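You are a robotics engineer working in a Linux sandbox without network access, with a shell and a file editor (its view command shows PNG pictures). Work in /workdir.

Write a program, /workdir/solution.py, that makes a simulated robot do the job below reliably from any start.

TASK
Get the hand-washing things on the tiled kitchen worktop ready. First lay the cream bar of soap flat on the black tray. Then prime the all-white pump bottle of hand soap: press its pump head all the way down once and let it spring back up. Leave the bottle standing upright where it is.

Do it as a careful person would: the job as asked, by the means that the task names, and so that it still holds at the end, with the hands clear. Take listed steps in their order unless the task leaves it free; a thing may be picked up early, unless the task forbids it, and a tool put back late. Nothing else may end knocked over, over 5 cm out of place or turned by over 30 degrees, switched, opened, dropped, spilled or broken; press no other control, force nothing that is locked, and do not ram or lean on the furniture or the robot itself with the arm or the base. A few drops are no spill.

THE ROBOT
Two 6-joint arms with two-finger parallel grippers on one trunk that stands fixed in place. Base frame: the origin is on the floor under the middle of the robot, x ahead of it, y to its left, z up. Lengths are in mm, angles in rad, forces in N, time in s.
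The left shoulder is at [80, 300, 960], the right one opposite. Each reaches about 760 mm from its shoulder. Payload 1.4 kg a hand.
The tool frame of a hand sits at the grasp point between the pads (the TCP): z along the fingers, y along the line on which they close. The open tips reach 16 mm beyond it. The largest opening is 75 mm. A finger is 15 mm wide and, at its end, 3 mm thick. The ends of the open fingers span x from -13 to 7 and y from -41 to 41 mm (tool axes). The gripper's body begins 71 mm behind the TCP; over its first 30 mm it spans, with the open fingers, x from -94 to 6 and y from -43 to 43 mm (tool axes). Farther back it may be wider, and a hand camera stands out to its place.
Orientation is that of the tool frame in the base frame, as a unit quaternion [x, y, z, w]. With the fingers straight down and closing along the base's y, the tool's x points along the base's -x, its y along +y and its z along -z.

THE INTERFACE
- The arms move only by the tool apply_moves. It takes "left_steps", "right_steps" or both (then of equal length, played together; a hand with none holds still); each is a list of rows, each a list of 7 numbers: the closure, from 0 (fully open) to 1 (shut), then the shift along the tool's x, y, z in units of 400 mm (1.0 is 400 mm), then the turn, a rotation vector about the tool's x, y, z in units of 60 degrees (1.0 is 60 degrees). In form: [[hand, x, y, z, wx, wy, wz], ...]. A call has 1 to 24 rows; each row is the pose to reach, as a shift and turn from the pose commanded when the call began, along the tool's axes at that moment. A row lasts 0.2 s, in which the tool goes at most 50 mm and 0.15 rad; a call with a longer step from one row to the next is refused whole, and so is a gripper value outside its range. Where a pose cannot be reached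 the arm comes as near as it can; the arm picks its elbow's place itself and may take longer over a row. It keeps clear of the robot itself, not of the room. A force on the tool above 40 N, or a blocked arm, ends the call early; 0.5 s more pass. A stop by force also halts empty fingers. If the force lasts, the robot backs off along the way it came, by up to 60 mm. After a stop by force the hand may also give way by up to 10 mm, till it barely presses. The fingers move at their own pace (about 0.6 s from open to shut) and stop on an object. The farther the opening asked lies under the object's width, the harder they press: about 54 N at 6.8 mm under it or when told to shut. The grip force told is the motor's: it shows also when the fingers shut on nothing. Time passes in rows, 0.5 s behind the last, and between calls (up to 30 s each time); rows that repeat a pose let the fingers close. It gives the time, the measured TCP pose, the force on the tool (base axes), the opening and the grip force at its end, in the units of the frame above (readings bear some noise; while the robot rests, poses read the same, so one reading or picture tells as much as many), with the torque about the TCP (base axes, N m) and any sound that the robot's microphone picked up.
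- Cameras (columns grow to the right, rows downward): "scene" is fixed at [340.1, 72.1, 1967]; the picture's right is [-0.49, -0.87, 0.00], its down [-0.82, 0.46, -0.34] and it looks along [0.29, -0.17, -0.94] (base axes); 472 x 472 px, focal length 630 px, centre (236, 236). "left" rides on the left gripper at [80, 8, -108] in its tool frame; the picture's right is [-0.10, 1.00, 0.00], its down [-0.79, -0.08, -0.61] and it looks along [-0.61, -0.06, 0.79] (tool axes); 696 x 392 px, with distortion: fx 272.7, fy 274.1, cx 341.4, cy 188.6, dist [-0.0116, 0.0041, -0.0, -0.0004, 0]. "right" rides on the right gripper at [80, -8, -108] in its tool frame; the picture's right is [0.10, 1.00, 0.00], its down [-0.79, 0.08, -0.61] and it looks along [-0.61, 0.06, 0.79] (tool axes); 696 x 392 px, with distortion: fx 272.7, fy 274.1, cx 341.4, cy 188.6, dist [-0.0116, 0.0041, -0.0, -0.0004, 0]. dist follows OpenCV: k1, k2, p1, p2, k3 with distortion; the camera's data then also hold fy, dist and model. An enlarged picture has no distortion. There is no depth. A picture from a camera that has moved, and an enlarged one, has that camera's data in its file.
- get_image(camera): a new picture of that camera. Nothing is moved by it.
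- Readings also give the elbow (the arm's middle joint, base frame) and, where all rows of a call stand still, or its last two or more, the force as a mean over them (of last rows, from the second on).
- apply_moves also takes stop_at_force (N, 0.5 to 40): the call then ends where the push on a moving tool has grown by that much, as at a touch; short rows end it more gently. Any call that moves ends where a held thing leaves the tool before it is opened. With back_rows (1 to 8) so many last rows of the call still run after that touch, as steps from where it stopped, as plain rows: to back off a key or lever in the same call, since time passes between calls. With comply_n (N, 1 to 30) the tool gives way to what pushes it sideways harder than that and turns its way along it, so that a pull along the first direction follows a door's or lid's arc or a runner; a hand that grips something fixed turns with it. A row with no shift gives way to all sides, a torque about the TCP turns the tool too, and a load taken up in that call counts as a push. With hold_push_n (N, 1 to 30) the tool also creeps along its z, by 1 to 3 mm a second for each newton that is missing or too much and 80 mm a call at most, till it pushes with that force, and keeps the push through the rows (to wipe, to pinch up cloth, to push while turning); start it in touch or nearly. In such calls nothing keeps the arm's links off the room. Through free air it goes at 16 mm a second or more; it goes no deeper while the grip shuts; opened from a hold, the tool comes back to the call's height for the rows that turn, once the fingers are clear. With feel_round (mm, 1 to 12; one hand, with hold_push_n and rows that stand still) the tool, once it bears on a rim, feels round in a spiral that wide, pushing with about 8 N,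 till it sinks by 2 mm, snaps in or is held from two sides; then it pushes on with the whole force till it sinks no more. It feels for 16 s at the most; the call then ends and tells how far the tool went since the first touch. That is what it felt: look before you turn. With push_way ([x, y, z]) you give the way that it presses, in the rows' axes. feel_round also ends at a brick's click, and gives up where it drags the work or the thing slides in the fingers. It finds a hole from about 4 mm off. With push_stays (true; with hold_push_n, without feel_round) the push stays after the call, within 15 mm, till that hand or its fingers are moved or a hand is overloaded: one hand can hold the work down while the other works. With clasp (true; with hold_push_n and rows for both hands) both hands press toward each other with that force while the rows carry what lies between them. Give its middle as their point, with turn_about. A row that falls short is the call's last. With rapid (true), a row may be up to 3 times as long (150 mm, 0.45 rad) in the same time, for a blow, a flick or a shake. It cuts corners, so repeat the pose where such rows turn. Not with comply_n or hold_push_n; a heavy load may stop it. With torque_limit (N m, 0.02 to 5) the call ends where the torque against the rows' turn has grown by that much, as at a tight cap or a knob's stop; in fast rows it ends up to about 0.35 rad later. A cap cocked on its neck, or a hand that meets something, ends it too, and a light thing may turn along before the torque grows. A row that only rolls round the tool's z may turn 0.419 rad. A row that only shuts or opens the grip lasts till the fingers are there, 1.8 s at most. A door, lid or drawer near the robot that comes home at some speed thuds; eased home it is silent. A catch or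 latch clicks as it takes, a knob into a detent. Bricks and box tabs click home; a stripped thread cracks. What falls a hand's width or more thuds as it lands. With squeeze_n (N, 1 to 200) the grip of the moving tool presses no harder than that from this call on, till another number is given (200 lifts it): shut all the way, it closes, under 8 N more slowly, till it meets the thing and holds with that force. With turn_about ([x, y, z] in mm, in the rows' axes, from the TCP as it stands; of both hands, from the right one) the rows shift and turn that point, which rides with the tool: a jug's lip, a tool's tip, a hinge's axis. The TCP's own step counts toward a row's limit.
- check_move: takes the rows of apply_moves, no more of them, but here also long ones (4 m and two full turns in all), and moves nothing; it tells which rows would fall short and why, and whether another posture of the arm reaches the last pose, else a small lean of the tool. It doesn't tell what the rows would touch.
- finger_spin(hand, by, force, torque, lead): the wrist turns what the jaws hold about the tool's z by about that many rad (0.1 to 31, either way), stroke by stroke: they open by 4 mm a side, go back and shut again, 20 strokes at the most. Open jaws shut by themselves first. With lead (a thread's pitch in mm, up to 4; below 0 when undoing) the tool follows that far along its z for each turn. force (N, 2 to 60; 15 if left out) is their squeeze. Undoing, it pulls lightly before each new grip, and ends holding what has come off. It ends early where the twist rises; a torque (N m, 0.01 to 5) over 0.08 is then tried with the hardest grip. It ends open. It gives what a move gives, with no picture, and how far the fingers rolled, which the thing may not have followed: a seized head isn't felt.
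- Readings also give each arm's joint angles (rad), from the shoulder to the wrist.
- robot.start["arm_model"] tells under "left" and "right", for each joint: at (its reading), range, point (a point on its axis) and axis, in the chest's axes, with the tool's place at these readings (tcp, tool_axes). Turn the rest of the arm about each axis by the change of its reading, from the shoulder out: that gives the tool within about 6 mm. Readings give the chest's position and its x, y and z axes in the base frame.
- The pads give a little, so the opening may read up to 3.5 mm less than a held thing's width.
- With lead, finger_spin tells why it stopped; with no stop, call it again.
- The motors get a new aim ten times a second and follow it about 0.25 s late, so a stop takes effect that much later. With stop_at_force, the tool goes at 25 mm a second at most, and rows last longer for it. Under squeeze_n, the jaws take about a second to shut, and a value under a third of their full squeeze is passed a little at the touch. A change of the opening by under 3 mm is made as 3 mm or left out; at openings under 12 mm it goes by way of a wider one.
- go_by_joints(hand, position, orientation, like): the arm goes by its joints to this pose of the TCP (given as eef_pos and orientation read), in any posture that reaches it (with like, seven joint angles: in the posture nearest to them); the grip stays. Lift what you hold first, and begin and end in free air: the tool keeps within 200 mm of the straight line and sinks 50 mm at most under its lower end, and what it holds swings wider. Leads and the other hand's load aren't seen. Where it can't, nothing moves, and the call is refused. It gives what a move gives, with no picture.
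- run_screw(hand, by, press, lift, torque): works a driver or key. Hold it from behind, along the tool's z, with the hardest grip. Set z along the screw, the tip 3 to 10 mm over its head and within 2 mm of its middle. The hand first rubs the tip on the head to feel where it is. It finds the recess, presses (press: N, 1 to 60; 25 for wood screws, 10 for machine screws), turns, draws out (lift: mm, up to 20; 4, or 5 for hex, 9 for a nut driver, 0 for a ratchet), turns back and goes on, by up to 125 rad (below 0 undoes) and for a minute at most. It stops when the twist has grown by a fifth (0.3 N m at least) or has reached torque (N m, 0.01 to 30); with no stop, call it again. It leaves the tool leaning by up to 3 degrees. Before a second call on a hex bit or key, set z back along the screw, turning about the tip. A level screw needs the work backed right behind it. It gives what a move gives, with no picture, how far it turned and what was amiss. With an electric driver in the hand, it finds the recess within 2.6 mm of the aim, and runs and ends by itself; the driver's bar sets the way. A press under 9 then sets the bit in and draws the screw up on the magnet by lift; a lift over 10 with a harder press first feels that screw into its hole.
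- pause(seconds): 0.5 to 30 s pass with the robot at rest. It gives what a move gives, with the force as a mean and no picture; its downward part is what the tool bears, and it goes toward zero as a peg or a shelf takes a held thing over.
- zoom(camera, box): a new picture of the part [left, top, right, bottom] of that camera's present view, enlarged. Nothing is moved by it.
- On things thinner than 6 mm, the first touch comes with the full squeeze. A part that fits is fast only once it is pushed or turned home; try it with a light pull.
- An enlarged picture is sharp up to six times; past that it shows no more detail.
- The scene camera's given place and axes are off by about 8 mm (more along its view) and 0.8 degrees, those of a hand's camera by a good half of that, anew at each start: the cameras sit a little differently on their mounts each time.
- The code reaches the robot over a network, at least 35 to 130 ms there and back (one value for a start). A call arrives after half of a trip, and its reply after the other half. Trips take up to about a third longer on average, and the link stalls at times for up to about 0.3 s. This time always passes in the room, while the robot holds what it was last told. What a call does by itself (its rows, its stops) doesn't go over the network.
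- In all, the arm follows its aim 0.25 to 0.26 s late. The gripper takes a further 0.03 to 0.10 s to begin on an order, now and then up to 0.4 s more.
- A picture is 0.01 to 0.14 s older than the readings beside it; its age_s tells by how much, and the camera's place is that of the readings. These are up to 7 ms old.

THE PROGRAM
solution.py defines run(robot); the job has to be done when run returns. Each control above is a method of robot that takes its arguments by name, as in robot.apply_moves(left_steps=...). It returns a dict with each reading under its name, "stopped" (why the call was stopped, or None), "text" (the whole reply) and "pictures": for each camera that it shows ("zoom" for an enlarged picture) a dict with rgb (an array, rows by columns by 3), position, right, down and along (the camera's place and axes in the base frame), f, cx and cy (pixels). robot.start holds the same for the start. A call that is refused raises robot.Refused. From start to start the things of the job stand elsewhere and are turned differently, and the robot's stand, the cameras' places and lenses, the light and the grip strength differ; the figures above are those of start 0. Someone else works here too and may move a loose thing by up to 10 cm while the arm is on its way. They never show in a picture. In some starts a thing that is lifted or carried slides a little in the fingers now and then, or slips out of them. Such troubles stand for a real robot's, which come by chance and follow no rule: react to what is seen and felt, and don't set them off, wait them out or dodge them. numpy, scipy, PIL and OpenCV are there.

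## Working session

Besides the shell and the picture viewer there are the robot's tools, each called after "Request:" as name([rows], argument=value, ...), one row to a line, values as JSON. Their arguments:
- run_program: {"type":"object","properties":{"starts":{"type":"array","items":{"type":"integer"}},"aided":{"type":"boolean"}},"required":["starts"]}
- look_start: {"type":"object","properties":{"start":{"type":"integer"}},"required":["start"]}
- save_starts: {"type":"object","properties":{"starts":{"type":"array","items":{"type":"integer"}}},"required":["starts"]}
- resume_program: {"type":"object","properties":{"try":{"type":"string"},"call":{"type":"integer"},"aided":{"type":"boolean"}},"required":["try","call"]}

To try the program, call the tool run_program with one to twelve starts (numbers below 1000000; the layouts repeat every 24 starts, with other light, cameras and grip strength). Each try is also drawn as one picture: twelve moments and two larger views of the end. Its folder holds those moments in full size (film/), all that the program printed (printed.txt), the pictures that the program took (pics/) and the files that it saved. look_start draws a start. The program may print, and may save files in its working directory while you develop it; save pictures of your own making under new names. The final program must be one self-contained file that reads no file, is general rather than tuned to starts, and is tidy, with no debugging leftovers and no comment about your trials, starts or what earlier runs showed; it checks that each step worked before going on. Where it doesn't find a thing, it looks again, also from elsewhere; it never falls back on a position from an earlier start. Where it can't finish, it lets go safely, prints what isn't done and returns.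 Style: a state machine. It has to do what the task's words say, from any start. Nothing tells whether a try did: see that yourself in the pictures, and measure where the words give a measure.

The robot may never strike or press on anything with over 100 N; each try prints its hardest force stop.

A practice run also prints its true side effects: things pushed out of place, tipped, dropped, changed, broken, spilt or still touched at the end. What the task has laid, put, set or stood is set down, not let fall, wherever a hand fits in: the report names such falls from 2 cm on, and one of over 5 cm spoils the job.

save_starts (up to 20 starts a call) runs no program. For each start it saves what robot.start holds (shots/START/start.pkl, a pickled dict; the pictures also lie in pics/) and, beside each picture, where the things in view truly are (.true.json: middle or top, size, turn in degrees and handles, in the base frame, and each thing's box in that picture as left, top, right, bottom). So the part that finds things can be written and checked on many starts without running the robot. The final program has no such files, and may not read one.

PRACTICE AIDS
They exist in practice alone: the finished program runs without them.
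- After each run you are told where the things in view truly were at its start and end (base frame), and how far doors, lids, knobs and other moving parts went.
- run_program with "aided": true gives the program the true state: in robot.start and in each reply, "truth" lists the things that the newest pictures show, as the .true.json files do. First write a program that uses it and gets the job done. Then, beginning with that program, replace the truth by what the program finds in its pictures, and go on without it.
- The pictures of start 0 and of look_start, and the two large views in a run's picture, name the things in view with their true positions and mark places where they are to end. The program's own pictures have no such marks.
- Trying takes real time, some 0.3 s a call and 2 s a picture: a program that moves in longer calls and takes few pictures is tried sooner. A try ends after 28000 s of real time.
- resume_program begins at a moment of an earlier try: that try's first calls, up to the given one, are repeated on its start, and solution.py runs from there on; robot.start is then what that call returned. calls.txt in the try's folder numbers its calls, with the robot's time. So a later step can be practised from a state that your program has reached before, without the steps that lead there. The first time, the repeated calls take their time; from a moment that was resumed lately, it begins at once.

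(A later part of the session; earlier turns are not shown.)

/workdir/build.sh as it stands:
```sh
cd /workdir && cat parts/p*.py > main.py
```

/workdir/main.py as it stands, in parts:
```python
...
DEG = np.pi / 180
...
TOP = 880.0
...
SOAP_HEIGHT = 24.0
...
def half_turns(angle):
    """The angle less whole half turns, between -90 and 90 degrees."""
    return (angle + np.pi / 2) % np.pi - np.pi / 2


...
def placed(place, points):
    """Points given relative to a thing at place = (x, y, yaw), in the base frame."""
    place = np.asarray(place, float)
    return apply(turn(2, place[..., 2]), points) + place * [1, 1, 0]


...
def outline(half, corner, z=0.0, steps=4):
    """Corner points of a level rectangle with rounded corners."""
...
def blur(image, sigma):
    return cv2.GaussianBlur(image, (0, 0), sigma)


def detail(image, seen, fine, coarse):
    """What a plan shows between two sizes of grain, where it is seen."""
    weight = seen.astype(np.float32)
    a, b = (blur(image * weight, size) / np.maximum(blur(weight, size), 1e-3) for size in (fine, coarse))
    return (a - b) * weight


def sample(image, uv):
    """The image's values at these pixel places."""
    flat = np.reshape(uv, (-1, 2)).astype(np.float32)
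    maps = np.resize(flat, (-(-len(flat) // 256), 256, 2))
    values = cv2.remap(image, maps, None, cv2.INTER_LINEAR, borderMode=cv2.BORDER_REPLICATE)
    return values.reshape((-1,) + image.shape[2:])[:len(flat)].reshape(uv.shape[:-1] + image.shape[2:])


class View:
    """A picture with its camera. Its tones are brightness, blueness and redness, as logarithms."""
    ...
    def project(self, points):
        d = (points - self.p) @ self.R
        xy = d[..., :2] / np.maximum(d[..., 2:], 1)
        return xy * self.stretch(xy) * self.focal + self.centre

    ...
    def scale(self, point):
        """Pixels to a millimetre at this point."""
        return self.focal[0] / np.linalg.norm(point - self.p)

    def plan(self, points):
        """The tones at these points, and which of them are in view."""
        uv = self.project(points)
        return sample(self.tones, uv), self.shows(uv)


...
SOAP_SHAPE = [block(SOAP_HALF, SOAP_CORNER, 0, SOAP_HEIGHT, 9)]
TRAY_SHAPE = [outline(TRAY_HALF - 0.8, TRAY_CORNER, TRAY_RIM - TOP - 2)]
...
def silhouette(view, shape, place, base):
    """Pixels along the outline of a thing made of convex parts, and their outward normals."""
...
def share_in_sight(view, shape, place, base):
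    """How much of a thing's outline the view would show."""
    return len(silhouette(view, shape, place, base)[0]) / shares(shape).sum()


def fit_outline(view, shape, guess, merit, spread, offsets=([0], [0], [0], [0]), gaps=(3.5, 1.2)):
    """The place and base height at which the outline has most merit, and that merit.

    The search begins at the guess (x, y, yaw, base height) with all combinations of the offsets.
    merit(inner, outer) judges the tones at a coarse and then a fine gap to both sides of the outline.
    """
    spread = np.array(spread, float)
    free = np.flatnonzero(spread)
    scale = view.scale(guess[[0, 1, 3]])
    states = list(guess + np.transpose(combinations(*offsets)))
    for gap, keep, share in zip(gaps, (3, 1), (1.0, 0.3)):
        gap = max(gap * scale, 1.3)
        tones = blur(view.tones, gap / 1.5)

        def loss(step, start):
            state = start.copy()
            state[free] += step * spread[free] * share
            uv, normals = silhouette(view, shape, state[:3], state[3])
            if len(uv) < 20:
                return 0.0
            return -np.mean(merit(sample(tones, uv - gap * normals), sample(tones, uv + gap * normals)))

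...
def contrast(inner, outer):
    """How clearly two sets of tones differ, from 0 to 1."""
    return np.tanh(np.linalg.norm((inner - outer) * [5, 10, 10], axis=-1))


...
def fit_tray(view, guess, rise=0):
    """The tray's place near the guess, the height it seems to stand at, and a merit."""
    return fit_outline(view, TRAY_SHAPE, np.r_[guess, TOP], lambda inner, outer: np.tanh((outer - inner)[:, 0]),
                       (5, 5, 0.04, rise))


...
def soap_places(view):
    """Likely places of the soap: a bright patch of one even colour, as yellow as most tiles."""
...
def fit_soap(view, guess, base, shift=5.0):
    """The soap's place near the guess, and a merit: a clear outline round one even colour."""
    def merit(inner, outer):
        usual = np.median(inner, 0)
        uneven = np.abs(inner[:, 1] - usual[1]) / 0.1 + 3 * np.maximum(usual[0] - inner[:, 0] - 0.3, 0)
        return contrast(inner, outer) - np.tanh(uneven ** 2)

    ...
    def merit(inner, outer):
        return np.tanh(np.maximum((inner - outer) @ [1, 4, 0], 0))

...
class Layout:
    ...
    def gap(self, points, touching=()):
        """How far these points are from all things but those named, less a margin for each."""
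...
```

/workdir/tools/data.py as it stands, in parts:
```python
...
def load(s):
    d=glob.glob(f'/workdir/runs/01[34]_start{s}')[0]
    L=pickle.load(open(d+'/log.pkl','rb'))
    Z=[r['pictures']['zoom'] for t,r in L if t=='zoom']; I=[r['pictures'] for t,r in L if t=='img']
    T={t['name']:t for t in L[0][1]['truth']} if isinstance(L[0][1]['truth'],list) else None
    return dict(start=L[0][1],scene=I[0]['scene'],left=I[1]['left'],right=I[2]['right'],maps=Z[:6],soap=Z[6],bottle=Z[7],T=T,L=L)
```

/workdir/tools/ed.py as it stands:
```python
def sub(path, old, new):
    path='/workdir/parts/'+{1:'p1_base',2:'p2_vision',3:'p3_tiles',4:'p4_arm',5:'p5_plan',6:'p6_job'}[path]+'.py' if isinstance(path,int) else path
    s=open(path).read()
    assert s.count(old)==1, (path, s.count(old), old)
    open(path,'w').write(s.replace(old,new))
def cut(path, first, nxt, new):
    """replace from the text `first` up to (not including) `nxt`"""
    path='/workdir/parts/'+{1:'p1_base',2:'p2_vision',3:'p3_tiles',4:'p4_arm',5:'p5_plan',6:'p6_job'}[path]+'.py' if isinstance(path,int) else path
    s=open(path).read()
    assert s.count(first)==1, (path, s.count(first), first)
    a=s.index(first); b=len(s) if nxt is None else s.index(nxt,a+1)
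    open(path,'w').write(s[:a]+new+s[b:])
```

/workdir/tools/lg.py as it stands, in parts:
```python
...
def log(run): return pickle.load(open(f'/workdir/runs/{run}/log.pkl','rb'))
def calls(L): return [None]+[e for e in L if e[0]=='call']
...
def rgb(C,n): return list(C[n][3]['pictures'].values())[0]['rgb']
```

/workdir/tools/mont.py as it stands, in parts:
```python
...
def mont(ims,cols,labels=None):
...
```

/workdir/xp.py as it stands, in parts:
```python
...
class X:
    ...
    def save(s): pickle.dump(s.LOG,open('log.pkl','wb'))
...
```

View /workdir/runs/039_start8/film.png

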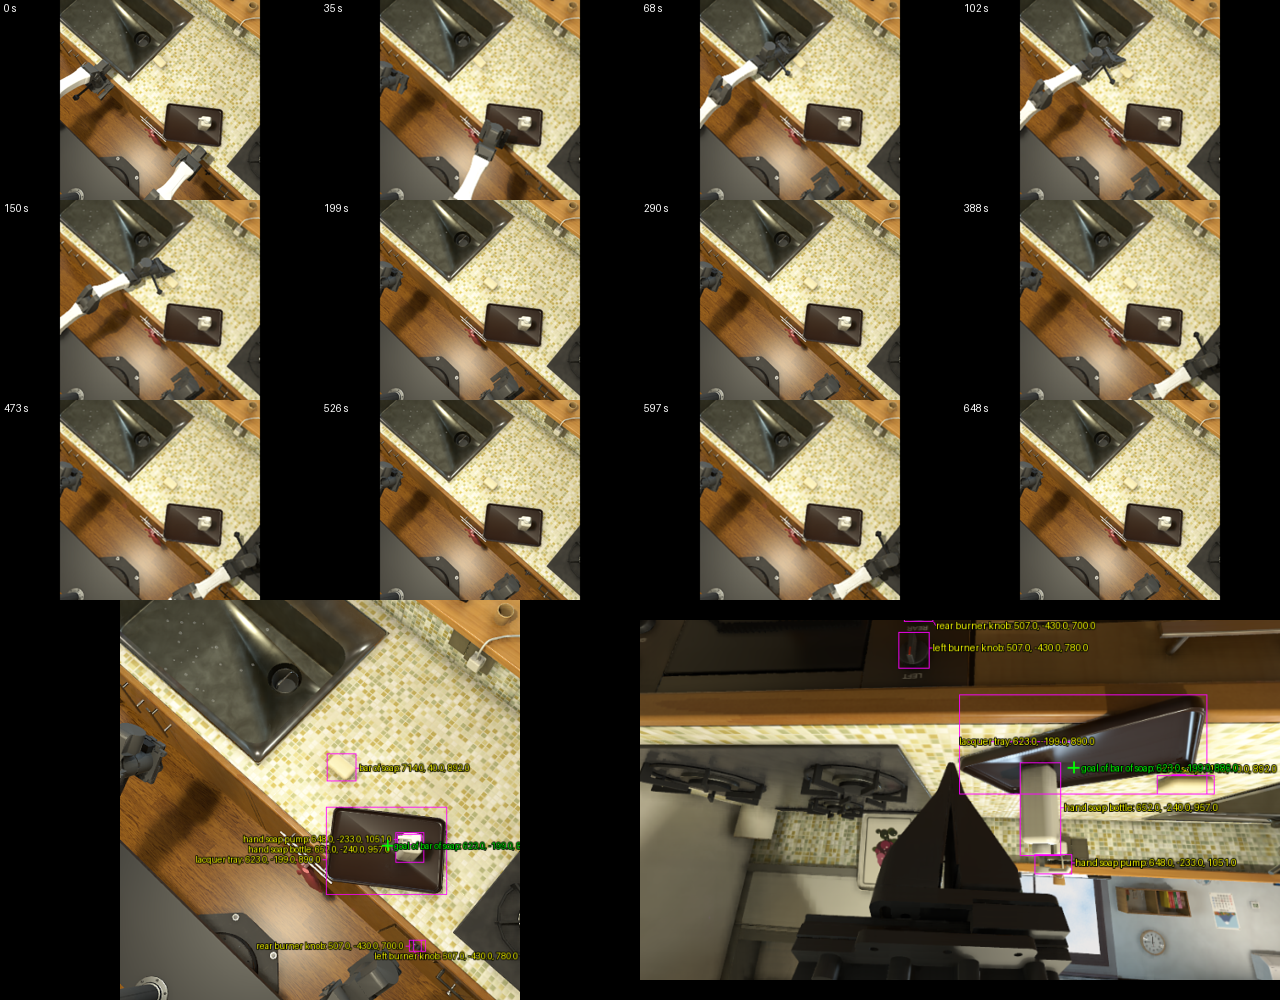

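```bash
cd /workdir && ls runs/039_start8/pics | head -60 | tr '\n' ' '; cat tools/mont.py; cat tools/soaptest.py; cat tools/lg.py; cat tools/data.py; grep -n "   soap \[" runs/039_start8/trace.txt | cut -c1-60
```

```text
000_left.json 000_left.png 000_right.json 000_right.png 000_scene.json 000_scene.png 003_left.json 003_left.png 005_right.json 005_right.png 006_scene.json 006_scene.png 007_zoom.json 007_zoom.png 008_scene.json 008_scene.png 009_zoom.json 009_zoom.png 010_zoom.json 010_zoom.png 011_zoom.json 011_zoom.png 012_zoom.json 012_zoom.png 013_zoom.json 013_zoom.png 014_zoom.json 014_zoom.png 015_zoom.json 015_zoom.png 016_zoom.json 016_zoom.png 019_left.json 019_left.png 021_left.json 021_left.png 026_zoom.json 026_zoom.png 029_right.json 029_right.png 031_zoom.json 031_zoom.png 034_zoom.json 034_zoom.png 036_zoom.json 036_zoom.png 038_zoom.json 038_zoom.png 041_right.json 041_right.png 045_scene.json 045_scene.png 046_zoom.json 046_zoom.png 047_zoom.json 047_zoom.png 048_zoom.json 048_zoom.png 054_zoom.json 054_zoom.png import pickle,sys,numpy as np,cv2
def mont(ims,cols,labels=None):
    h=max(i.shape[0] for i in ims); w=max(i.shape[1] for i in ims)
    rows=(len(ims)+cols-1)//cols
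    M=np.zeros((rows*h,cols*w,3),np.uint8)
    for k,i in enumerate(ims):
        i=np.ascontiguousarray(i).copy()
        if labels: cv2.putText(i,str(labels[k]),(4,18),0,0.6,(255,0,255),2)
        M[k//cols*h:k//cols*h+i.shape[0],k%cols*w:k%cols*w+i.shape[1]]=i
    return M
def save(n,rgb): cv2.imwrite(n,cv2.cvtColor(rgb,cv2.COLOR_RGB2BGR))
from lg import *; from data import *
from multiprocessing import Pool
def feats(view,place,base):
    x,y=np.meshgrid(np.arange(-29,29.1,1.0),np.arange(-16,16.1,1.0),indexing='ij')
    top=np.dstack([x,y,0*x+base+SOAP_HEIGHT-2]); t=view.plan(placed(place,top))[0]
    blue=t[...,1]; old=10*np.percentile(np.abs(blue-np.median(blue)),80)
    tex=np.abs(blur(t,1.2)-blur(t,4)).mean((0,1))
    return old,*tex
def one(s):
    d=load(s); T=d['T']; ts=np.array(T['bar of soap']['centre'][:2]); tb=pickle.load(open('layouts.pkl','rb'))[s]['bottle'][:2]; out=[]
    for kind,m in [(0,m) for m in d['maps']]+[(1,d['soap'])]:
        v=View(m)
        for sc,pl in soap_places(v):
            p,me=fit_soap(v,pl,TOP,*([3] if kind else [])); f=feats(v,p,TOP)
            out.append([s,kind,np.linalg.norm(p[:2]-ts),np.linalg.norm(p[:2]-tb),sc,me+f[0],*f,share_in_sight(v,SOAP_SHAPE,p,TOP),abs(half_turns(p[2]-T['bar of soap']['yaw']*DEG))/DEG])
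    return out
if __name__=='__main__':
    A=np.concatenate(Pool(2).map(one,range(24))); np.save('soap.npy',A)
import sys,pickle,glob; sys.path[:0]=['/workdir','/workdir/tools']
from main import *; from mont import *
np.set_printoptions(precision=1,suppress=True,linewidth=220)
P6=np.array([1,1,1,1/DEG,1/DEG,1/DEG])
def log(run): return pickle.load(open(f'/workdir/runs/{run}/log.pkl','rb'))
def calls(L): return [None]+[e for e in L if e[0]=='call']
def tru(r,n):
    for t in r.get('truth') or []:
        if t['name']==n: return np.r_[t['centre'],t.get('yaw',0),t.get('tilt',0)]
def rgb(C,n): return list(C[n][3]['pictures'].values())[0]['rgb']
import pickle,glob,numpy as np
def load(s):
    d=glob.glob(f'/workdir/runs/01[34]_start{s}')[0]
    L=pickle.load(open(d+'/log.pkl','rb'))
    Z=[r['pictures']['zoom'] for t,r in L if t=='zoom']; I=[r['pictures'] for t,r in L if t=='img']
    T={t['name']:t for t in L[0][1]['truth']} if isinstance(L[0][1]['truth'],list) else None
    return dict(start=L[0][1],scene=I[0]['scene'],left=I[1]['left'],right=I[2]['right'],maps=Z[:6],soap=Z[6],bottle=Z[7],T=T,L=L)
4:   soap [751.7 163.9  87.3] tray [ 611.5 -204.7  126.3] bo
22:   soap [751.8 163.7  87.3] tray [ 611.6 -204.8  126.3] b
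37:   soap [730.7  90.5  88.3] tray [ 611.6 -204.8  126.3] b
51:   soap [704.4  31.7  93. ] tray [ 611.6 -204.8  126.3] b
84:   soap [ 997.2 -224.5    1.8] tray [ 611.5 -204.7  126.3
105:   soap [ 832.2 -569.4  120.9] tray [ 611.5 -204.7  126.
141:   soap [ 797.9 -482.    36.4] tray [ 611.6 -204.8  126.
158:   soap [ 803.4 -484.8    0.2] tray [ 611.6 -204.8  126.
177:   soap [ 803.8 -485.1   -0.2] tray [ 611.7 -204.8  126.
196:   soap [ 803.8 -484.9   -0.4] tray [ 611.6 -204.7  126.
215:   soap [ 803.4 -484.7    0.4] tray [ 611.7 -204.7  126.
232:   soap [ 803.7 -484.9   -0.5] tray [ 611.7 -204.8  126.
251:   soap [ 802.6 -485.1    1.1] tray [ 611.6 -204.7  126.
268:   soap [ 803.8 -484.9   -0.4] tray [ 611.6 -204.7  126.
```

```bash
cd /workdir/tools && cat > a_.py <<'EOF'
from lg import *
C=calls(log('039_start8')); ims=[];lab=[]
for n in (16,59,73,90,97,118,126,133):
    im=rgb(C,n); print(n,im.shape,C[n][2]); ims.append(cv2.resize(im,(380,380),interpolation=cv2.INTER_AREA)); lab.append(n)
save('/workdir/view/a.png',mont(ims,4,lab))
EOF
python3 a_.py | cut -c1-150
```

```text
16 (472, 472, 3) {'camera': 'scene', 'box': [200.7915768273815, 111.60293510386181, 268.12777378438744, 178.93913206086773]}
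59 (472, 472, 3) {'camera': 'scene', 'box': [216.62219250869452, 135.7821558365705, 284.9535231707062, 204.11348649858218]}
73 (472, 472, 3) {'camera': 'scene', 'box': [217.23713839217177, 136.750989134839, 285.6056397146873, 205.1194904573545]}
90 (472, 472, 3) {'camera': 'scene', 'box': [227.34058540449632, 160.19053514232638, 296.56528980141593, 229.415239539246]}
97 (472, 472, 3) {'camera': 'scene', 'box': [225.63796670829893, 157.86789680781376, 294.78549257722466, 227.01542267673946]}
118 (472, 472, 3) {'camera': 'scene', 'box': [226.0750721544544, 161.21215921985174, 295.34195770783964, 230.47904477323698]}
126 (472, 472, 3) {'camera': 'scene', 'box': [224.30684610396042, 158.33306318580253, 293.4765868069795, 227.50280388882163]}
133 (472, 472, 3) {'camera': 'scene', 'box': [226.09758225196384, 161.29640216026837, 295.3674027189224, 230.56622262722692]}
```

View /workdir/view/a.png

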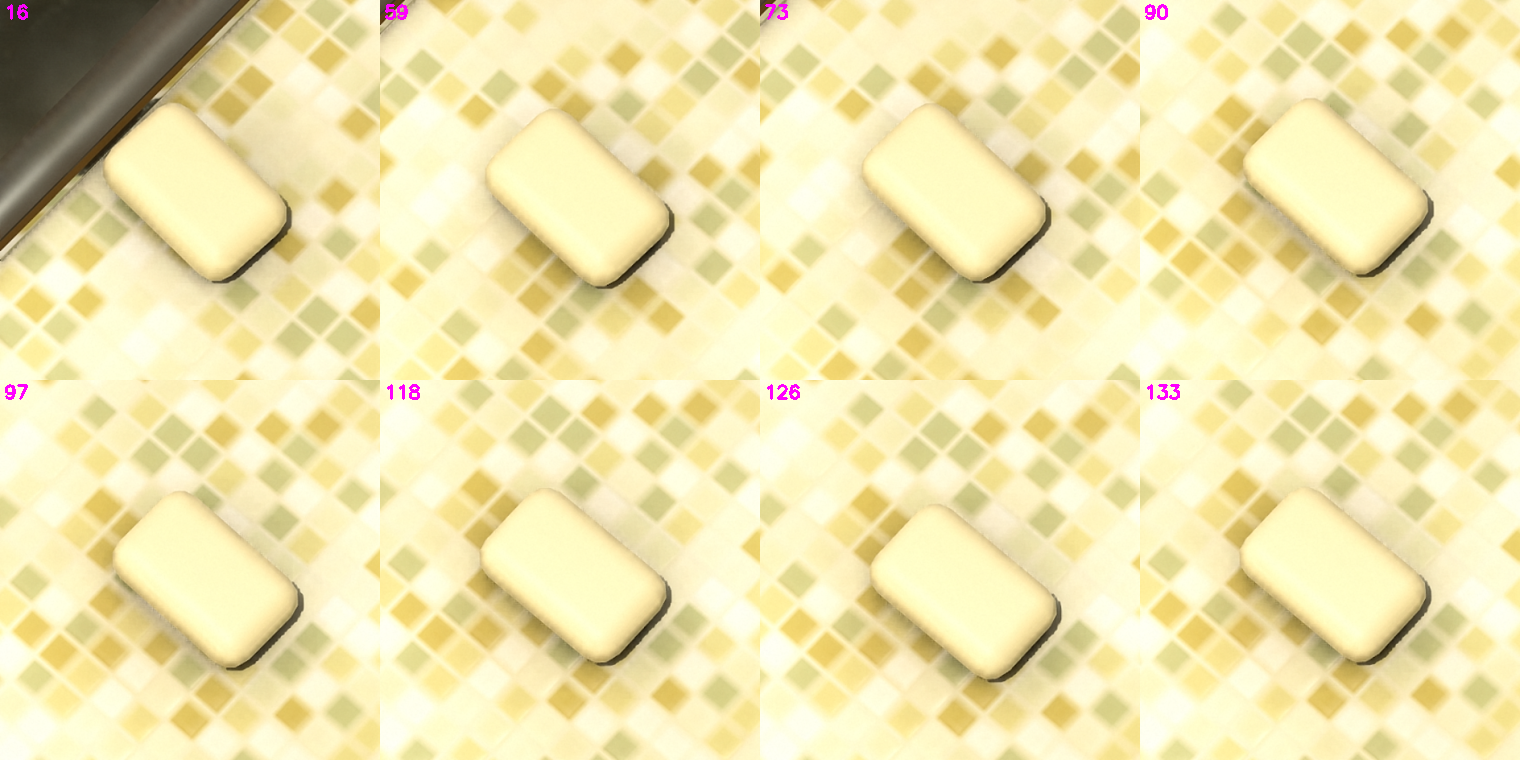

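```bash
cd /workdir/tools && cat > a_.py <<'EOF'
from lg import *
C=calls(log('039_start8'))
for n in (16,47):
    print(C[n][1],[t for t in C[n][3].get('truth') if t['name']=='bar of soap'], {k:v for k,v in list(C[n][3]['pictures'].values())[0].items() if k!='rgb'})
import os
print(sorted(set(d.split('/')[-2][:3] for d in glob.glob('/workdir/runs/*/log.pkl'))))
EOF
python3 a_.py | cut -c1-1100; du -sh /workdir/runs; df -h /workdir | tail -1
```

```text
zoom [{'name': 'bar of soap', 'centre': [769.0, 171.0, 892.0], 'size': [75.0, 48.0, 24.0], 'yaw': -94.0, 'tilt': 0, 'foot_top_z': [880.0, 904.0]}] {'position': array([ 312.6, -245.9, 2311.2]), 'right': array([ 0.7, -0.7,  0. ]), 'down': array([-0.7, -0.7, -0.3]), 'along': array([ 0.2,  0.2, -1. ]), 'f': 4547.5, 'cx': 246.9, 'cy': 872.5, 'age_s': 0.021}
get_image [{'name': 'bar of soap', 'centre': [769.0, 171.0, 892.0], 'size': [75.0, 48.0, 24.0], 'yaw': -94.0, 'tilt': 0, 'foot_top_z': [880.0, 904.0]}] {'position': array([679.8, 153.6, 968.8]), 'right': array([-0.3,  0.1, -0.9]), 'down': array([-0.4,  0.9,  0.3]), 'along': array([ 0.9,  0.5, -0.2]), 'f': 272.7, 'cx': 341.4, 'cy': 188.6, 'fy': 274.1, 'dist': array([-0.,  0., -0., -0.,  0.]), 'model': 'radial', 'age_s': 0.045}
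['003', '005', '006', '007', '008', '009', '010', '011', '012', '013', '014', '015', '016', '017', '018', '019', '020', '021', '022', '023', '024', '025', '026', '027', '028', '029', '030', '031', '032', '033', '034', '035', '036', '037', '038', '039']
5.4G	/workdir/runs
/dev/vda        252G  7.5G   74G  10% /
```

```bash
cd /workdir/tools && cat > soapset.py <<'EOF'
"""collect overhead zooms with the true soap place"""
from lg import *; from data import load
import re
out=[]
for s in range(24):
    d=load(s); T=d['T']['bar of soap']; t=np.r_[T['centre'],T['yaw']*DEG]; b=pickle.load(open('layouts.pkl','rb'))[s]['bottle']
    out+=[dict(id=f'i{s}',s=s,kind='near',pic=d['soap'],t=t,bottle=b)]+[dict(id=f'm{s}.{k}',s=s,kind='map',pic=m,t=t,bottle=b) for k,m in enumerate(d['maps'])]
for d in sorted(glob.glob('/workdir/runs/03[2-9]_*')+glob.glob('/workdir/runs/04*')):
    run=d.split('/')[-1]
    try: C=calls(log(run))
    except Exception: continue
    seen=[]
    for l in open(d+'/trace.txt'):
        m=re.match(r'\s+(\d+) found',l)
        if not m: continue
        n=int(m.group(1))
        if C[n][1]!='zoom': continue
        T=[t for t in C[n][3].get('truth') or [] if t['name']=='bar of soap']
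        if not T or T[0]['tilt']>10: continue
        t=np.r_[T[0]['centre'],T[0]['yaw']*DEG]; pic=C[n][3]['pictures']['zoom']; v=View(pic)
        if v.scale(t[:3])<2.5 or np.abs(v.project(t[:3])-236).max()>110: continue
        if any(np.linalg.norm(t[:2]-p[:2])<12 for p in seen): continue
        seen.append(t); out.append(dict(id=f'{run[1:3]}_{run.split("start")[1]}:{n}',s=int(run.split('start')[1]),kind='near',pic=pic,t=t,bottle=None))
pickle.dump(out,open('soapset.pkl','wb')); print(len(out),sum(o['kind']=='near' for o in out))
EOF
python3 soapset.py && cat > a_.py <<'EOF'
from lg import *
S=[o for o in pickle.load(open('soapset.pkl','rb')) if o['kind']=='near']
S=S[:24]+[o for o in S[24:] if o['t'][2]>894][::2][:12]
save('/workdir/view/a.png',mont([cv2.resize(o['pic']['rgb'][50:-50,50:-50],(170,170),interpolation=cv2.INTER_AREA) for o in S],9,[o['id'] for o in S]))
EOF
python3 a_.py
```

```text
250 106
```

View /workdir/view/a.png

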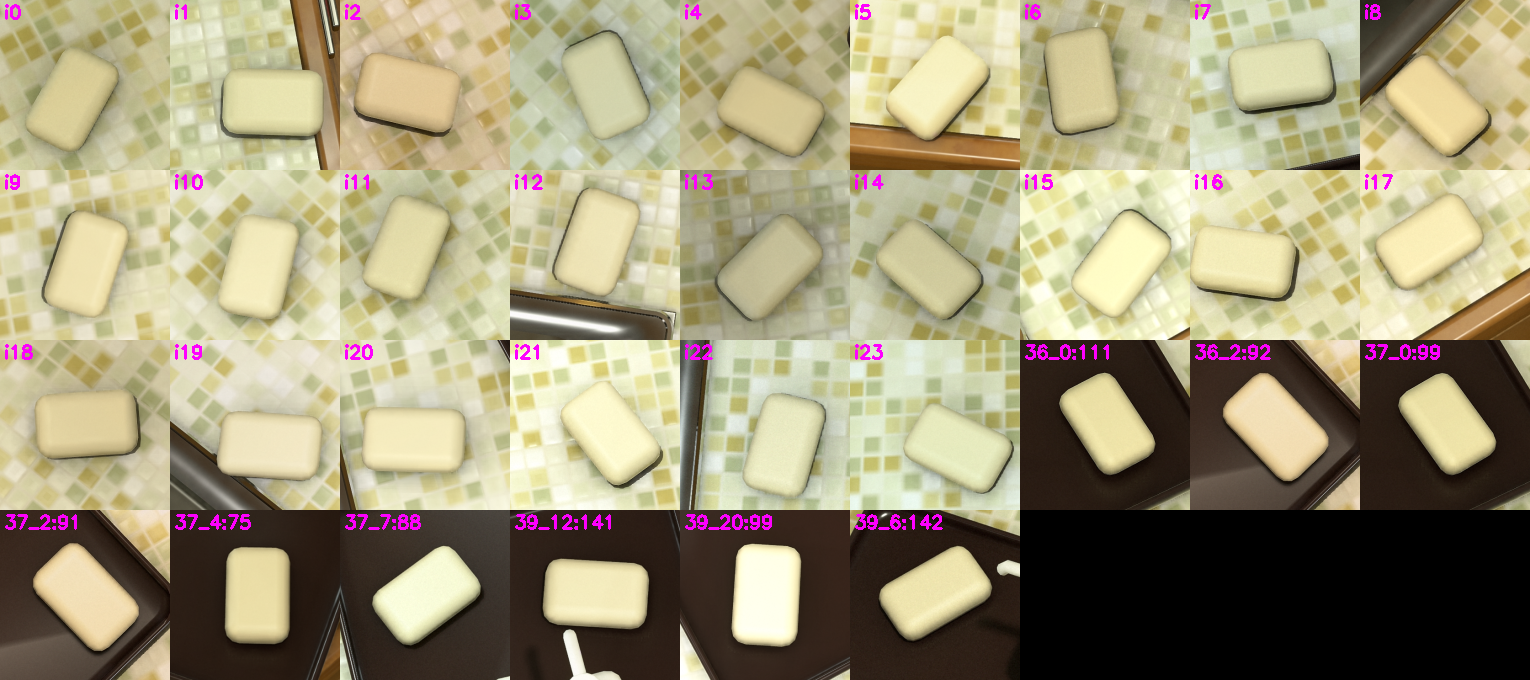

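```bash
cd /workdir/tools && cat > a_.py <<'EOF'
from lg import *
np.set_printoptions(precision=2)
S=[o for o in pickle.load(open('soapset.pkl','rb')) if o['kind']=='near' and o['t'][2]<894]
offs=np.arange(-9,7.1,1.0); P=[]
for o in S[:24]:
    v=View(o['pic']); c=max(soap_places(v),key=lambda c:c[0])[1]
    pl,m=fit_soap(v,c,TOP); uv,n=silhouette(v,SOAP_SHAPE,pl,TOP); sc=v.scale(np.r_[pl[:2],TOP])
    t=sample(blur(v.tones,0.4*sc),uv[:,None]+offs[:,None]*n[:,None]*sc); top=sample(blur(v.tones,3*sc),v.project(np.r_[pl[:2],TOP+24])[None])[0]
    P.append(t-top)
P=np.concatenate(P); print(offs)
for c,nm in enumerate(['bright','blue','red']):
    for q in (10,50,90): print(nm,q,np.percentile(P[...,c],q,axis=0))
EOF
python3 a_.py
```

```text
[-9. -8. -7. -6. -5. -4. -3. -2. -1.  0.  1.  2.  3.  4.  5.  6.  7.]
bright 10 [-0.05 -0.07 -0.09 -0.11 -0.15 -0.19 -0.27 -0.38 -0.5  -0.7  -0.9  -0.84 -0.46 -0.39 -0.35 -0.32 -0.31]
bright 50 [-0.02 -0.03 -0.04 -0.06 -0.08 -0.11 -0.15 -0.22 -0.29 -0.32 -0.3  -0.26 -0.23 -0.2  -0.19 -0.17 -0.16]
bright 90 [ 0.   -0.   -0.01 -0.02 -0.03 -0.04 -0.07 -0.11 -0.15 -0.17 -0.14 -0.12 -0.11 -0.1  -0.09 -0.08 -0.07]
blue 10 [-0.03 -0.04 -0.05 -0.05 -0.06 -0.08 -0.09 -0.1  -0.12 -0.16 -0.2  -0.2  -0.17 -0.15 -0.15 -0.14 -0.14]
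blue 50 [-0.01 -0.02 -0.02 -0.03 -0.03 -0.04 -0.05 -0.05 -0.05 -0.01  0.02  0.03  0.04  0.04  0.04  0.04  0.04]
blue 90 [ 0.   -0.   -0.   -0.   -0.   -0.01 -0.01 -0.01  0.02  0.08  0.1   0.11  0.11  0.11  0.11  0.11  0.11]
red 10 [-0.   -0.   -0.   -0.   -0.   -0.   -0.   -0.01 -0.02 -0.03 -0.04 -0.04 -0.04 -0.04 -0.04 -0.04 -0.04]
red 50 [ 0.    0.    0.01  0.01  0.01  0.01  0.01  0.01  0.01 -0.01 -0.02 -0.02 -0.02 -0.02 -0.02 -0.02 -0.02]
red 90 [0.01 0.01 0.02 0.02 0.02 0.02 0.03 0.03 0.03 0.03 0.03 0.03 0.02 0.02 0.02 0.01 0.01]
```

```bash
cd /workdir/tools && cat > e_.py <<'EOF'
from ed import *
sub(2,"    merit(inner, outer) judges the tones at a coarse and then a fine gap to both sides of the outline.\n",
 "    merit(deep, inner, outer) judges the tones across the outline, at a coarse and then at a fine gap.\n")
sub(2,"            return -np.mean(merit(sample(tones, uv - gap * normals), sample(tones, uv + gap * normals)))",
 "            return -np.mean(merit(*sample(tones, uv + np.multiply.outer([-gap - 3.5 * scale, -gap, gap], normals))))")
sub(2,'''    return fit_outline(view, TRAY_SHAPE, np.r_[guess, TOP], lambda inner, outer: np.tanh((outer - inner)[:, 0]),
                       (5, 5, 0.04, rise))''','''    def merit(deep, inner, outer):
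        return np.tanh((outer - inner)[:, 0])

    return fit_outline(view, TRAY_SHAPE, np.r_[guess, TOP], merit, (5, 5, 0.04, rise))''')
sub(2,"    def merit(inner, outer):\n        usual","    def merit(deep, inner, outer):\n        usual")
sub(2,"    def merit(inner, outer):\n        return np.tanh(np.maximum","    def merit(deep, inner, outer):\n        return np.tanh(np.maximum")
EOF
python3 e_.py; cd ..; sh build.sh; cd tools; cat > soapfit.py <<'EOF'
from lg import *
from multiprocessing import Pool
np.set_printoptions(precision=2)
SET=pickle.load(open('soapset.pkl','rb'))
def m_old(deep,inner,outer):
    usual = np.median(inner, 0)
    uneven = np.abs(inner[:, 1] - usual[1]) / 0.1 + 3 * np.maximum(usual[0] - inner[:, 0] - 0.3, 0)
    return contrast(inner, outer) - np.tanh(uneven ** 2)
def mk(wc,ws,tol,dark=0.45,k=12):
    def m(deep,inner,outer):
        shade=deep-inner
        uneven=np.abs(shade[:,1]-0.015)/tol+3*np.maximum(shade[:,0]-dark,0)
        return wc*contrast(inner,outer)+ws*np.tanh(k*shade[:,0])-np.tanh(uneven**2)
    return m
def mk2(wc,ws,tol,tol2,dark=0.45,k=12):
    def m(deep,inner,outer):
        shade=deep-inner
        uneven=(np.abs(shade[:,1]-0.015)/tol+3*np.maximum(shade[:,0]-dark,0))**2+((inner[:,1]-np.median(inner[:,1]))/tol2)**2
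        return wc*contrast(inner,outer)+ws*np.tanh(k*shade[:,0])-np.tanh(uneven)
    return m
V={'old':m_old,'a':mk(.5,.5,.12),'b':mk2(.5,.5,.15,.2),'c':mk2(.4,.6,.2,.25,k=8)}
def fit(view,guess,base,merit,shift=5.0):
    offsets = np.outer([shift, shift, 0.15], [-1, 0, 1])
    place, _, m = fit_outline(view, SOAP_SHAPE, np.r_[guess, base], merit, (5, 5, 0.1, 0), (*offsets, [0]))
    top = np.dstack(np.broadcast_arrays(np.arange(-29.0, 30)[:, None], np.arange(-16, 17), base + SOAP_HEIGHT - 2))
    tones, seen = view.plan(placed(place, top))
    return place, m, np.abs(detail(tones[..., 1], seen, 1.2, 4)).sum() / max(seen.sum(), 1)
def aug(pic,g,rng):
    if g==1: return pic
    im=pic['rgb'].astype(np.float32); im=im*g/np.percentile(im[...,:2].mean(-1),85)*np.exp(rng.normal(0,0.03,3))+rng.normal(0,1.5,im.shape)
    return {**pic,'rgb':np.clip(im,0,255).astype(np.uint8)}
def near(k):
    o=SET[k]; rng=np.random.default_rng(k); base=o['t'][2]-12; v0=View(o['pic'])
    c=min((c[1] for c in soap_places(v0)),key=lambda p:np.linalg.norm(p[:2]-o['t'][:2])); c[2]=o['t'][3]
    out=[]
    for g in (1,170,250,270,290):
        v=View(aug(o['pic'],g,rng)); guess=c+rng.normal(0,1,3)*[2.5,2.5,0.08]
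        out.append([np.r_[p,m,t] for name in V for p,m,t in [fit(v,guess,base,V[name],3)]])
    return out
if __name__=='__main__':
    K=[k for k,o in enumerate(SET) if o['kind']=='near']; A=np.array(Pool(2).map(near,K)); pickle.dump((K,A),open('soapfit.pkl','wb'))
    ref=np.median(A[:,:3,1:,:3].reshape(len(K),-1,3),1)
    for j,name in enumerate(V):
        for g in range(5):
            e=np.linalg.norm(A[:,g,j,:2]-ref[:,:2],axis=1); y=np.abs(half_turns(A[:,g,j,2]-np.array([SET[k]['t'][3] for k in K])))/DEG
            print(name,g,'err',np.percentile(e,[50,90,100]),'yaw',np.percentile(y,[50,90,100]),'merit',np.percentile(A[:,g,j,3],[0,5,50]),'tex',50*np.percentile(A[:,g,j,4],[50,100]))
EOF
time python3 soapfit.py
```

```text
old 0 err [ 0.29  1.73 47.04] yaw [ 0.56  1.59 19.21] merit [0.23 0.43 0.66] tex [0.13 2.19]
old 1 err [ 0.3   1.64 19.55] yaw [0.61 1.58 8.56] merit [0.15 0.44 0.67] tex [0.15 1.21]
old 2 err [ 0.28  1.73 19.57] yaw [0.66 1.82 6.13] merit [0.15 0.42 0.66] tex [0.18 1.25]
old 3 err [ 0.31  1.78 19.82] yaw [0.61 1.67 5.66] merit [0.06 0.39 0.66] tex [0.25 1.56]
old 4 err [ 0.37  3.15 23.99] yaw [0.69 1.96 6.4 ] merit [0.03 0.3  0.65] tex [0.26 1.77]
a 0 err [ 0.05  0.18 35.34] yaw [ 0.54  1.23 15.05] merit [0.13 0.54 0.79] tex [0.13 1.96]
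a 1 err [ 0.05  0.23 30.89] yaw [0.5  1.22 2.05] merit [0.11 0.56 0.79] tex [0.15 1.67]
a 2 err [ 0.07  0.48 30.89] yaw [0.49 1.23 1.76] merit [0.1  0.33 0.78] tex [0.18 1.74]
a 3 err [ 0.29  3.16 33.16] yaw [ 0.57  1.46 22.05] merit [0.02 0.15 0.72] tex [0.25 2.21]
a 4 err [ 0.73  7.02 30.92] yaw [ 0.61  3.04 16.63] merit [0.01 0.08 0.47] tex [0.26 2.09]
b 0 err [0.03 0.1  1.1 ] yaw [0.53 1.2  7.73] merit [0.22 0.56 0.78] tex [0.13 0.88]
b 1 err [0.05 0.14 1.87] yaw [0.5  1.24 7.42] merit [0.22 0.56 0.79] tex [0.15 0.87]
b 2 err [0.04 0.16 2.07] yaw [0.51 1.25 7.7 ] merit [0.01 0.36 0.78] tex [0.17 0.91]
b 3 err [ 0.15  0.71 21.22] yaw [0.51 1.3  3.64] merit [0.01 0.25 0.73] tex [0.24 1.66]
b 4 err [ 0.36  1.09 22.43] yaw [0.52 1.67 9.42] merit [-0.01  0.11  0.55] tex [0.24 1.72]
c 0 err [ 0.06  0.26 22.7 ] yaw [0.5  1.14 9.43] merit [0.07 0.57 0.79] tex [0.13 1.34]
c 1 err [0.07 0.28 3.19] yaw [0.47 1.17 7.15] merit [0.24 0.59 0.79] tex [0.15 0.87]
c 2 err [0.05 0.26 3.12] yaw [0.5  1.19 7.38] merit [0.06 0.49 0.78] tex [0.17 0.91]
c 3 err [ 0.14  0.55 20.1 ] yaw [0.47 1.09 1.46] merit [0.03 0.33 0.75] tex [0.25 1.6 ]
c 4 err [0.3  1.05 5.52] yaw [ 0.55  1.47 22.53] merit [0.08 0.19 0.58] tex [0.24 1.46]
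real	1m38.798s
user	3m0.984s
sys	0m1.912s
```

```bash
cd /workdir/tools && python3 - <<'EOF'
s=open('soapfit.py').read()
a=s.index("V={"); b=s.index("def fit(")
s=s[:a]+'''def mk3(wc,ws,tol,tol2,dark=0.45,k=10):
    def m(deep,inner,outer):
        shade=deep-inner
        uneven=(np.maximum(-shade[:,1],0)/tol)**2+(3*np.maximum(shade[:,0]-dark,0))**2+((inner[:,1]-np.median(inner[:,1]))/tol2)**2
        return wc*contrast(inner,outer)+ws*np.tanh(k*(shade[:,0]+shade[:,1]))-np.tanh(uneven)
    return m
def mk4(wc,ws,tol2,dark=0.45,k=10):
    def m(deep,inner,outer):
        shade=(deep-inner)@[1,1,0]
        uneven=(3*np.maximum(shade-dark,0))**2+((inner[:,1]-np.median(inner[:,1]))/tol2)**2
        return wc*contrast(inner,outer)+ws*np.tanh(k*shade)-np.tanh(uneven)
    return m
V={'old':m_old,'c':mk2(.4,.6,.2,.25,k=8),'d':mk3(.4,.6,.1,.2),'e':mk4(.4,.6,.2,.55),'f':mk4(.3,.7,.28,.55,7)}
'''+s[b:]
s+='''    bad=[(SET[k]['id'],round(A[i,0,2,3],2)) for i,k in enumerate(K) if A[i,:,2,3].min()<0.4]; print(bad)
'''
s=s.replace("for g in range(5):","for g in (0,3,4):")
open('soapfit.py','w').write(s)
EOF
time python3 soapfit.py
```

```text
old 0 err [ 0.26  1.82 21.23] yaw [ 0.56  1.59 19.21] merit [0.23 0.43 0.66] tex [0.13 2.19]
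old 3 err [ 0.3   2.32 12.79] yaw [0.61 1.67 5.66] merit [0.06 0.39 0.66] tex [0.25 1.56]
old 4 err [0.38 3.29 8.7 ] yaw [0.69 1.96 6.4 ] merit [0.03 0.3  0.65] tex [0.26 1.77]
c 0 err [0.12 0.46 6.12] yaw [0.5  1.14 9.43] merit [0.07 0.57 0.79] tex [0.13 1.34]
c 3 err [0.32 0.99 8.72] yaw [0.47 1.09 1.46] merit [0.03 0.33 0.75] tex [0.25 1.6 ]
c 4 err [ 0.45  1.9  34.28] yaw [ 0.55  1.47 22.53] merit [0.08 0.19 0.58] tex [0.24 1.46]
d 0 err [0.05 0.21 3.26] yaw [0.45 1.17 9.99] merit [0.06 0.63 0.83] tex [0.13 1.49]
d 3 err [0.08 0.26 2.93] yaw [ 0.52  1.24 10.65] merit [0.01 0.64 0.83] tex [0.24 1.74]
d 4 err [0.14 0.32 3.24] yaw [ 0.49  1.31 11.34] merit [-0.01  0.64  0.83] tex [0.25 1.71]
e 0 err [0.06 0.33 1.66] yaw [ 0.46  1.36 13.26] merit [0.09 0.7  0.84] tex [0.13 1.4 ]
e 3 err [0.08 0.35 2.61] yaw [ 0.46  1.38 12.89] merit [0.04 0.67 0.84] tex [0.24 1.69]
e 4 err [0.11 0.34 2.91] yaw [ 0.52  1.37 10.57] merit [0.02 0.63 0.83] tex [0.25 1.76]
f 0 err [0.08 0.35 2.12] yaw [ 0.48  1.27 13.85] merit [0.12 0.69 0.82] tex [0.13 1.5 ]
f 3 err [0.08 0.25 1.71] yaw [ 0.5   1.17 13.05] merit [0.08 0.67 0.82] tex [0.24 1.71]
f 4 err [0.09 0.32 3.33] yaw [ 0.52  1.25 10.43] merit [0.06 0.66 0.82] tex [0.25 1.84]
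[('39_23:103', np.float64(0.06))]
real	1m58.389s
user	3m38.365s
sys	0m1.755s
```

```bash
cd /workdir/tools && cat > soapneg.py <<'EOF'
from soapfit import *
def one(a):
    s,g=a; rng=np.random.default_rng(s); out=[]
    M=[o for o in SET if o['kind']=='map' and o['s']==s]
    ref=np.mean([np.percentile(o['pic']['rgb'][...,:2].mean(-1),85) for o in M if 0 or True])
    for o in M:
        pic=o['pic']
        if g!=1:
            im=pic['rgb'].astype(np.float32)*g/ref+rng.normal(0,1.5,pic['rgb'].shape); pic={**pic,'rgb':np.clip(im,0,255).astype(np.uint8)}
        v=View(pic)
        for sc,pl in soap_places(v):
            p,m,t=fit(v,pl,TOP,V['e'])
            out.append([s,g,np.linalg.norm(pl[:2]-o['t'][:2]),np.linalg.norm(p[:2]-o['t'][:2]),np.linalg.norm(p[:2]-o['bottle'][:2]),sc,m,50*t,share_in_sight(v,SOAP_SHAPE,p,TOP),p[0],p[1]])
    return out
if __name__=='__main__':
    A=np.concatenate(Pool(2).map(one,[(s,g) for s in range(24) for g in (1,150,262)])); np.save('soap.npy',A)
    for g in (1,150,262):
        B=A[A[:,1]==g]; true=(B[:,3]<28); ok=B[:,8]>0.9
        print(g,'true merit',np.percentile(B[true&ok,6],[0,5,50]),'tex',np.percentile(B[true&ok,7],[50,95,100]),'false merit',np.percentile(B[~true&(B[:,3]>50),6],[50,95,100]),'m-t',np.percentile((B[:,6]-B[:,7])[~true&(B[:,3]>50)],[50,95,99,100]))
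        print('  rank',[int(np.argmax((b[np.argsort(-b[:,5]),3]<28)&(b[np.argsort(-b[:,5]),8]>0.6))) if (b[:,3]<28).any() else -1 for s in range(24) for b in [B[B[:,0]==s]]])
    F=A[(A[:,3]>50)]; print(F[np.argsort(F[:,7]-F[:,6])[:8]])
EOF
time python3 soapneg.py; cat > a_.py <<'EOF'
from lg import *
o=[o for o in pickle.load(open('soapset.pkl','rb')) if o['id']=='39_23:103'][0]; print(o['t']); C=calls(log('039_start8'))
save('/workdir/view/a.png',mont([cv2.resize(o['pic']['rgb'],(392,392))]+[rgb(C,n) for n in (141,145,149,151,153)],3))
EOF
python3 a_.py
```

```text
1 true merit [0.69 0.7  0.81] tex [0.11 0.17 0.2 ] false merit [0.26 0.45 0.6 ] m-t [-0.44  0.17  0.28  0.31]
  rank [0, 0, 0, 0, 0, 2, 0, 0, 0, 0, 0, 0, 0, 0, 0, 0, 0, 0, 0, 0, 0, 0, 0, 0]
150 true merit [0.68 0.7  0.81] tex [0.13 0.18 0.21] false merit [0.26 0.47 0.58] m-t [-0.45  0.17  0.27  0.29]
  rank [0, 0, 0, 0, 0, 2, 0, 0, 0, 0, 0, 0, 0, 0, 0, 0, 0, 0, 0, 0, 0, 0, 0, 0]
262 true merit [0.63 0.69 0.81] tex [0.24 0.33 0.34] false merit [0.23 0.39 0.67] m-t [-0.61 -0.06  0.2   0.3 ]
  rank [0, 2, 0, 0, 2, 3, 1, 0, 0, 0, 0, 1, 1, 4, 1, 0, 0, 0, 0, 4, 2, 0, 2, 1]
[[  23.      1.    279.66  277.45   17.6    -0.05    0.54    0.22    0.68  729.3  -152.94]
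 [   2.    262.    287.31  258.95  144.19   -0.1     0.49    0.19    0.88  677.26 -168.02]
 [  23.    150.    279.66  277.37   17.51   -0.05    0.54    0.24    0.68  729.26 -152.86]
 [  20.    150.    184.89  182.87   12.48   -0.05    0.54    0.25    1.    763.6    -6.84]
 [  23.      1.    276.81  276.63   18.47   -0.05    0.48    0.18    1.    716.94 -156.22]
 [  20.      1.    185.15  182.99   12.49   -0.05    0.52    0.23    1.    763.75   -6.91]
 [   4.      1.    295.33  284.14   15.43   -0.05    0.41    0.13    0.64  648.18 -235.14]
 [  23.    150.    276.13  276.48   18.22   -0.05    0.49    0.21    1.    717.16 -155.99]]
[724.  140.  892.   -1.9]
real	1m24.112s
user	2m42.968s
sys	0m2.162s
```

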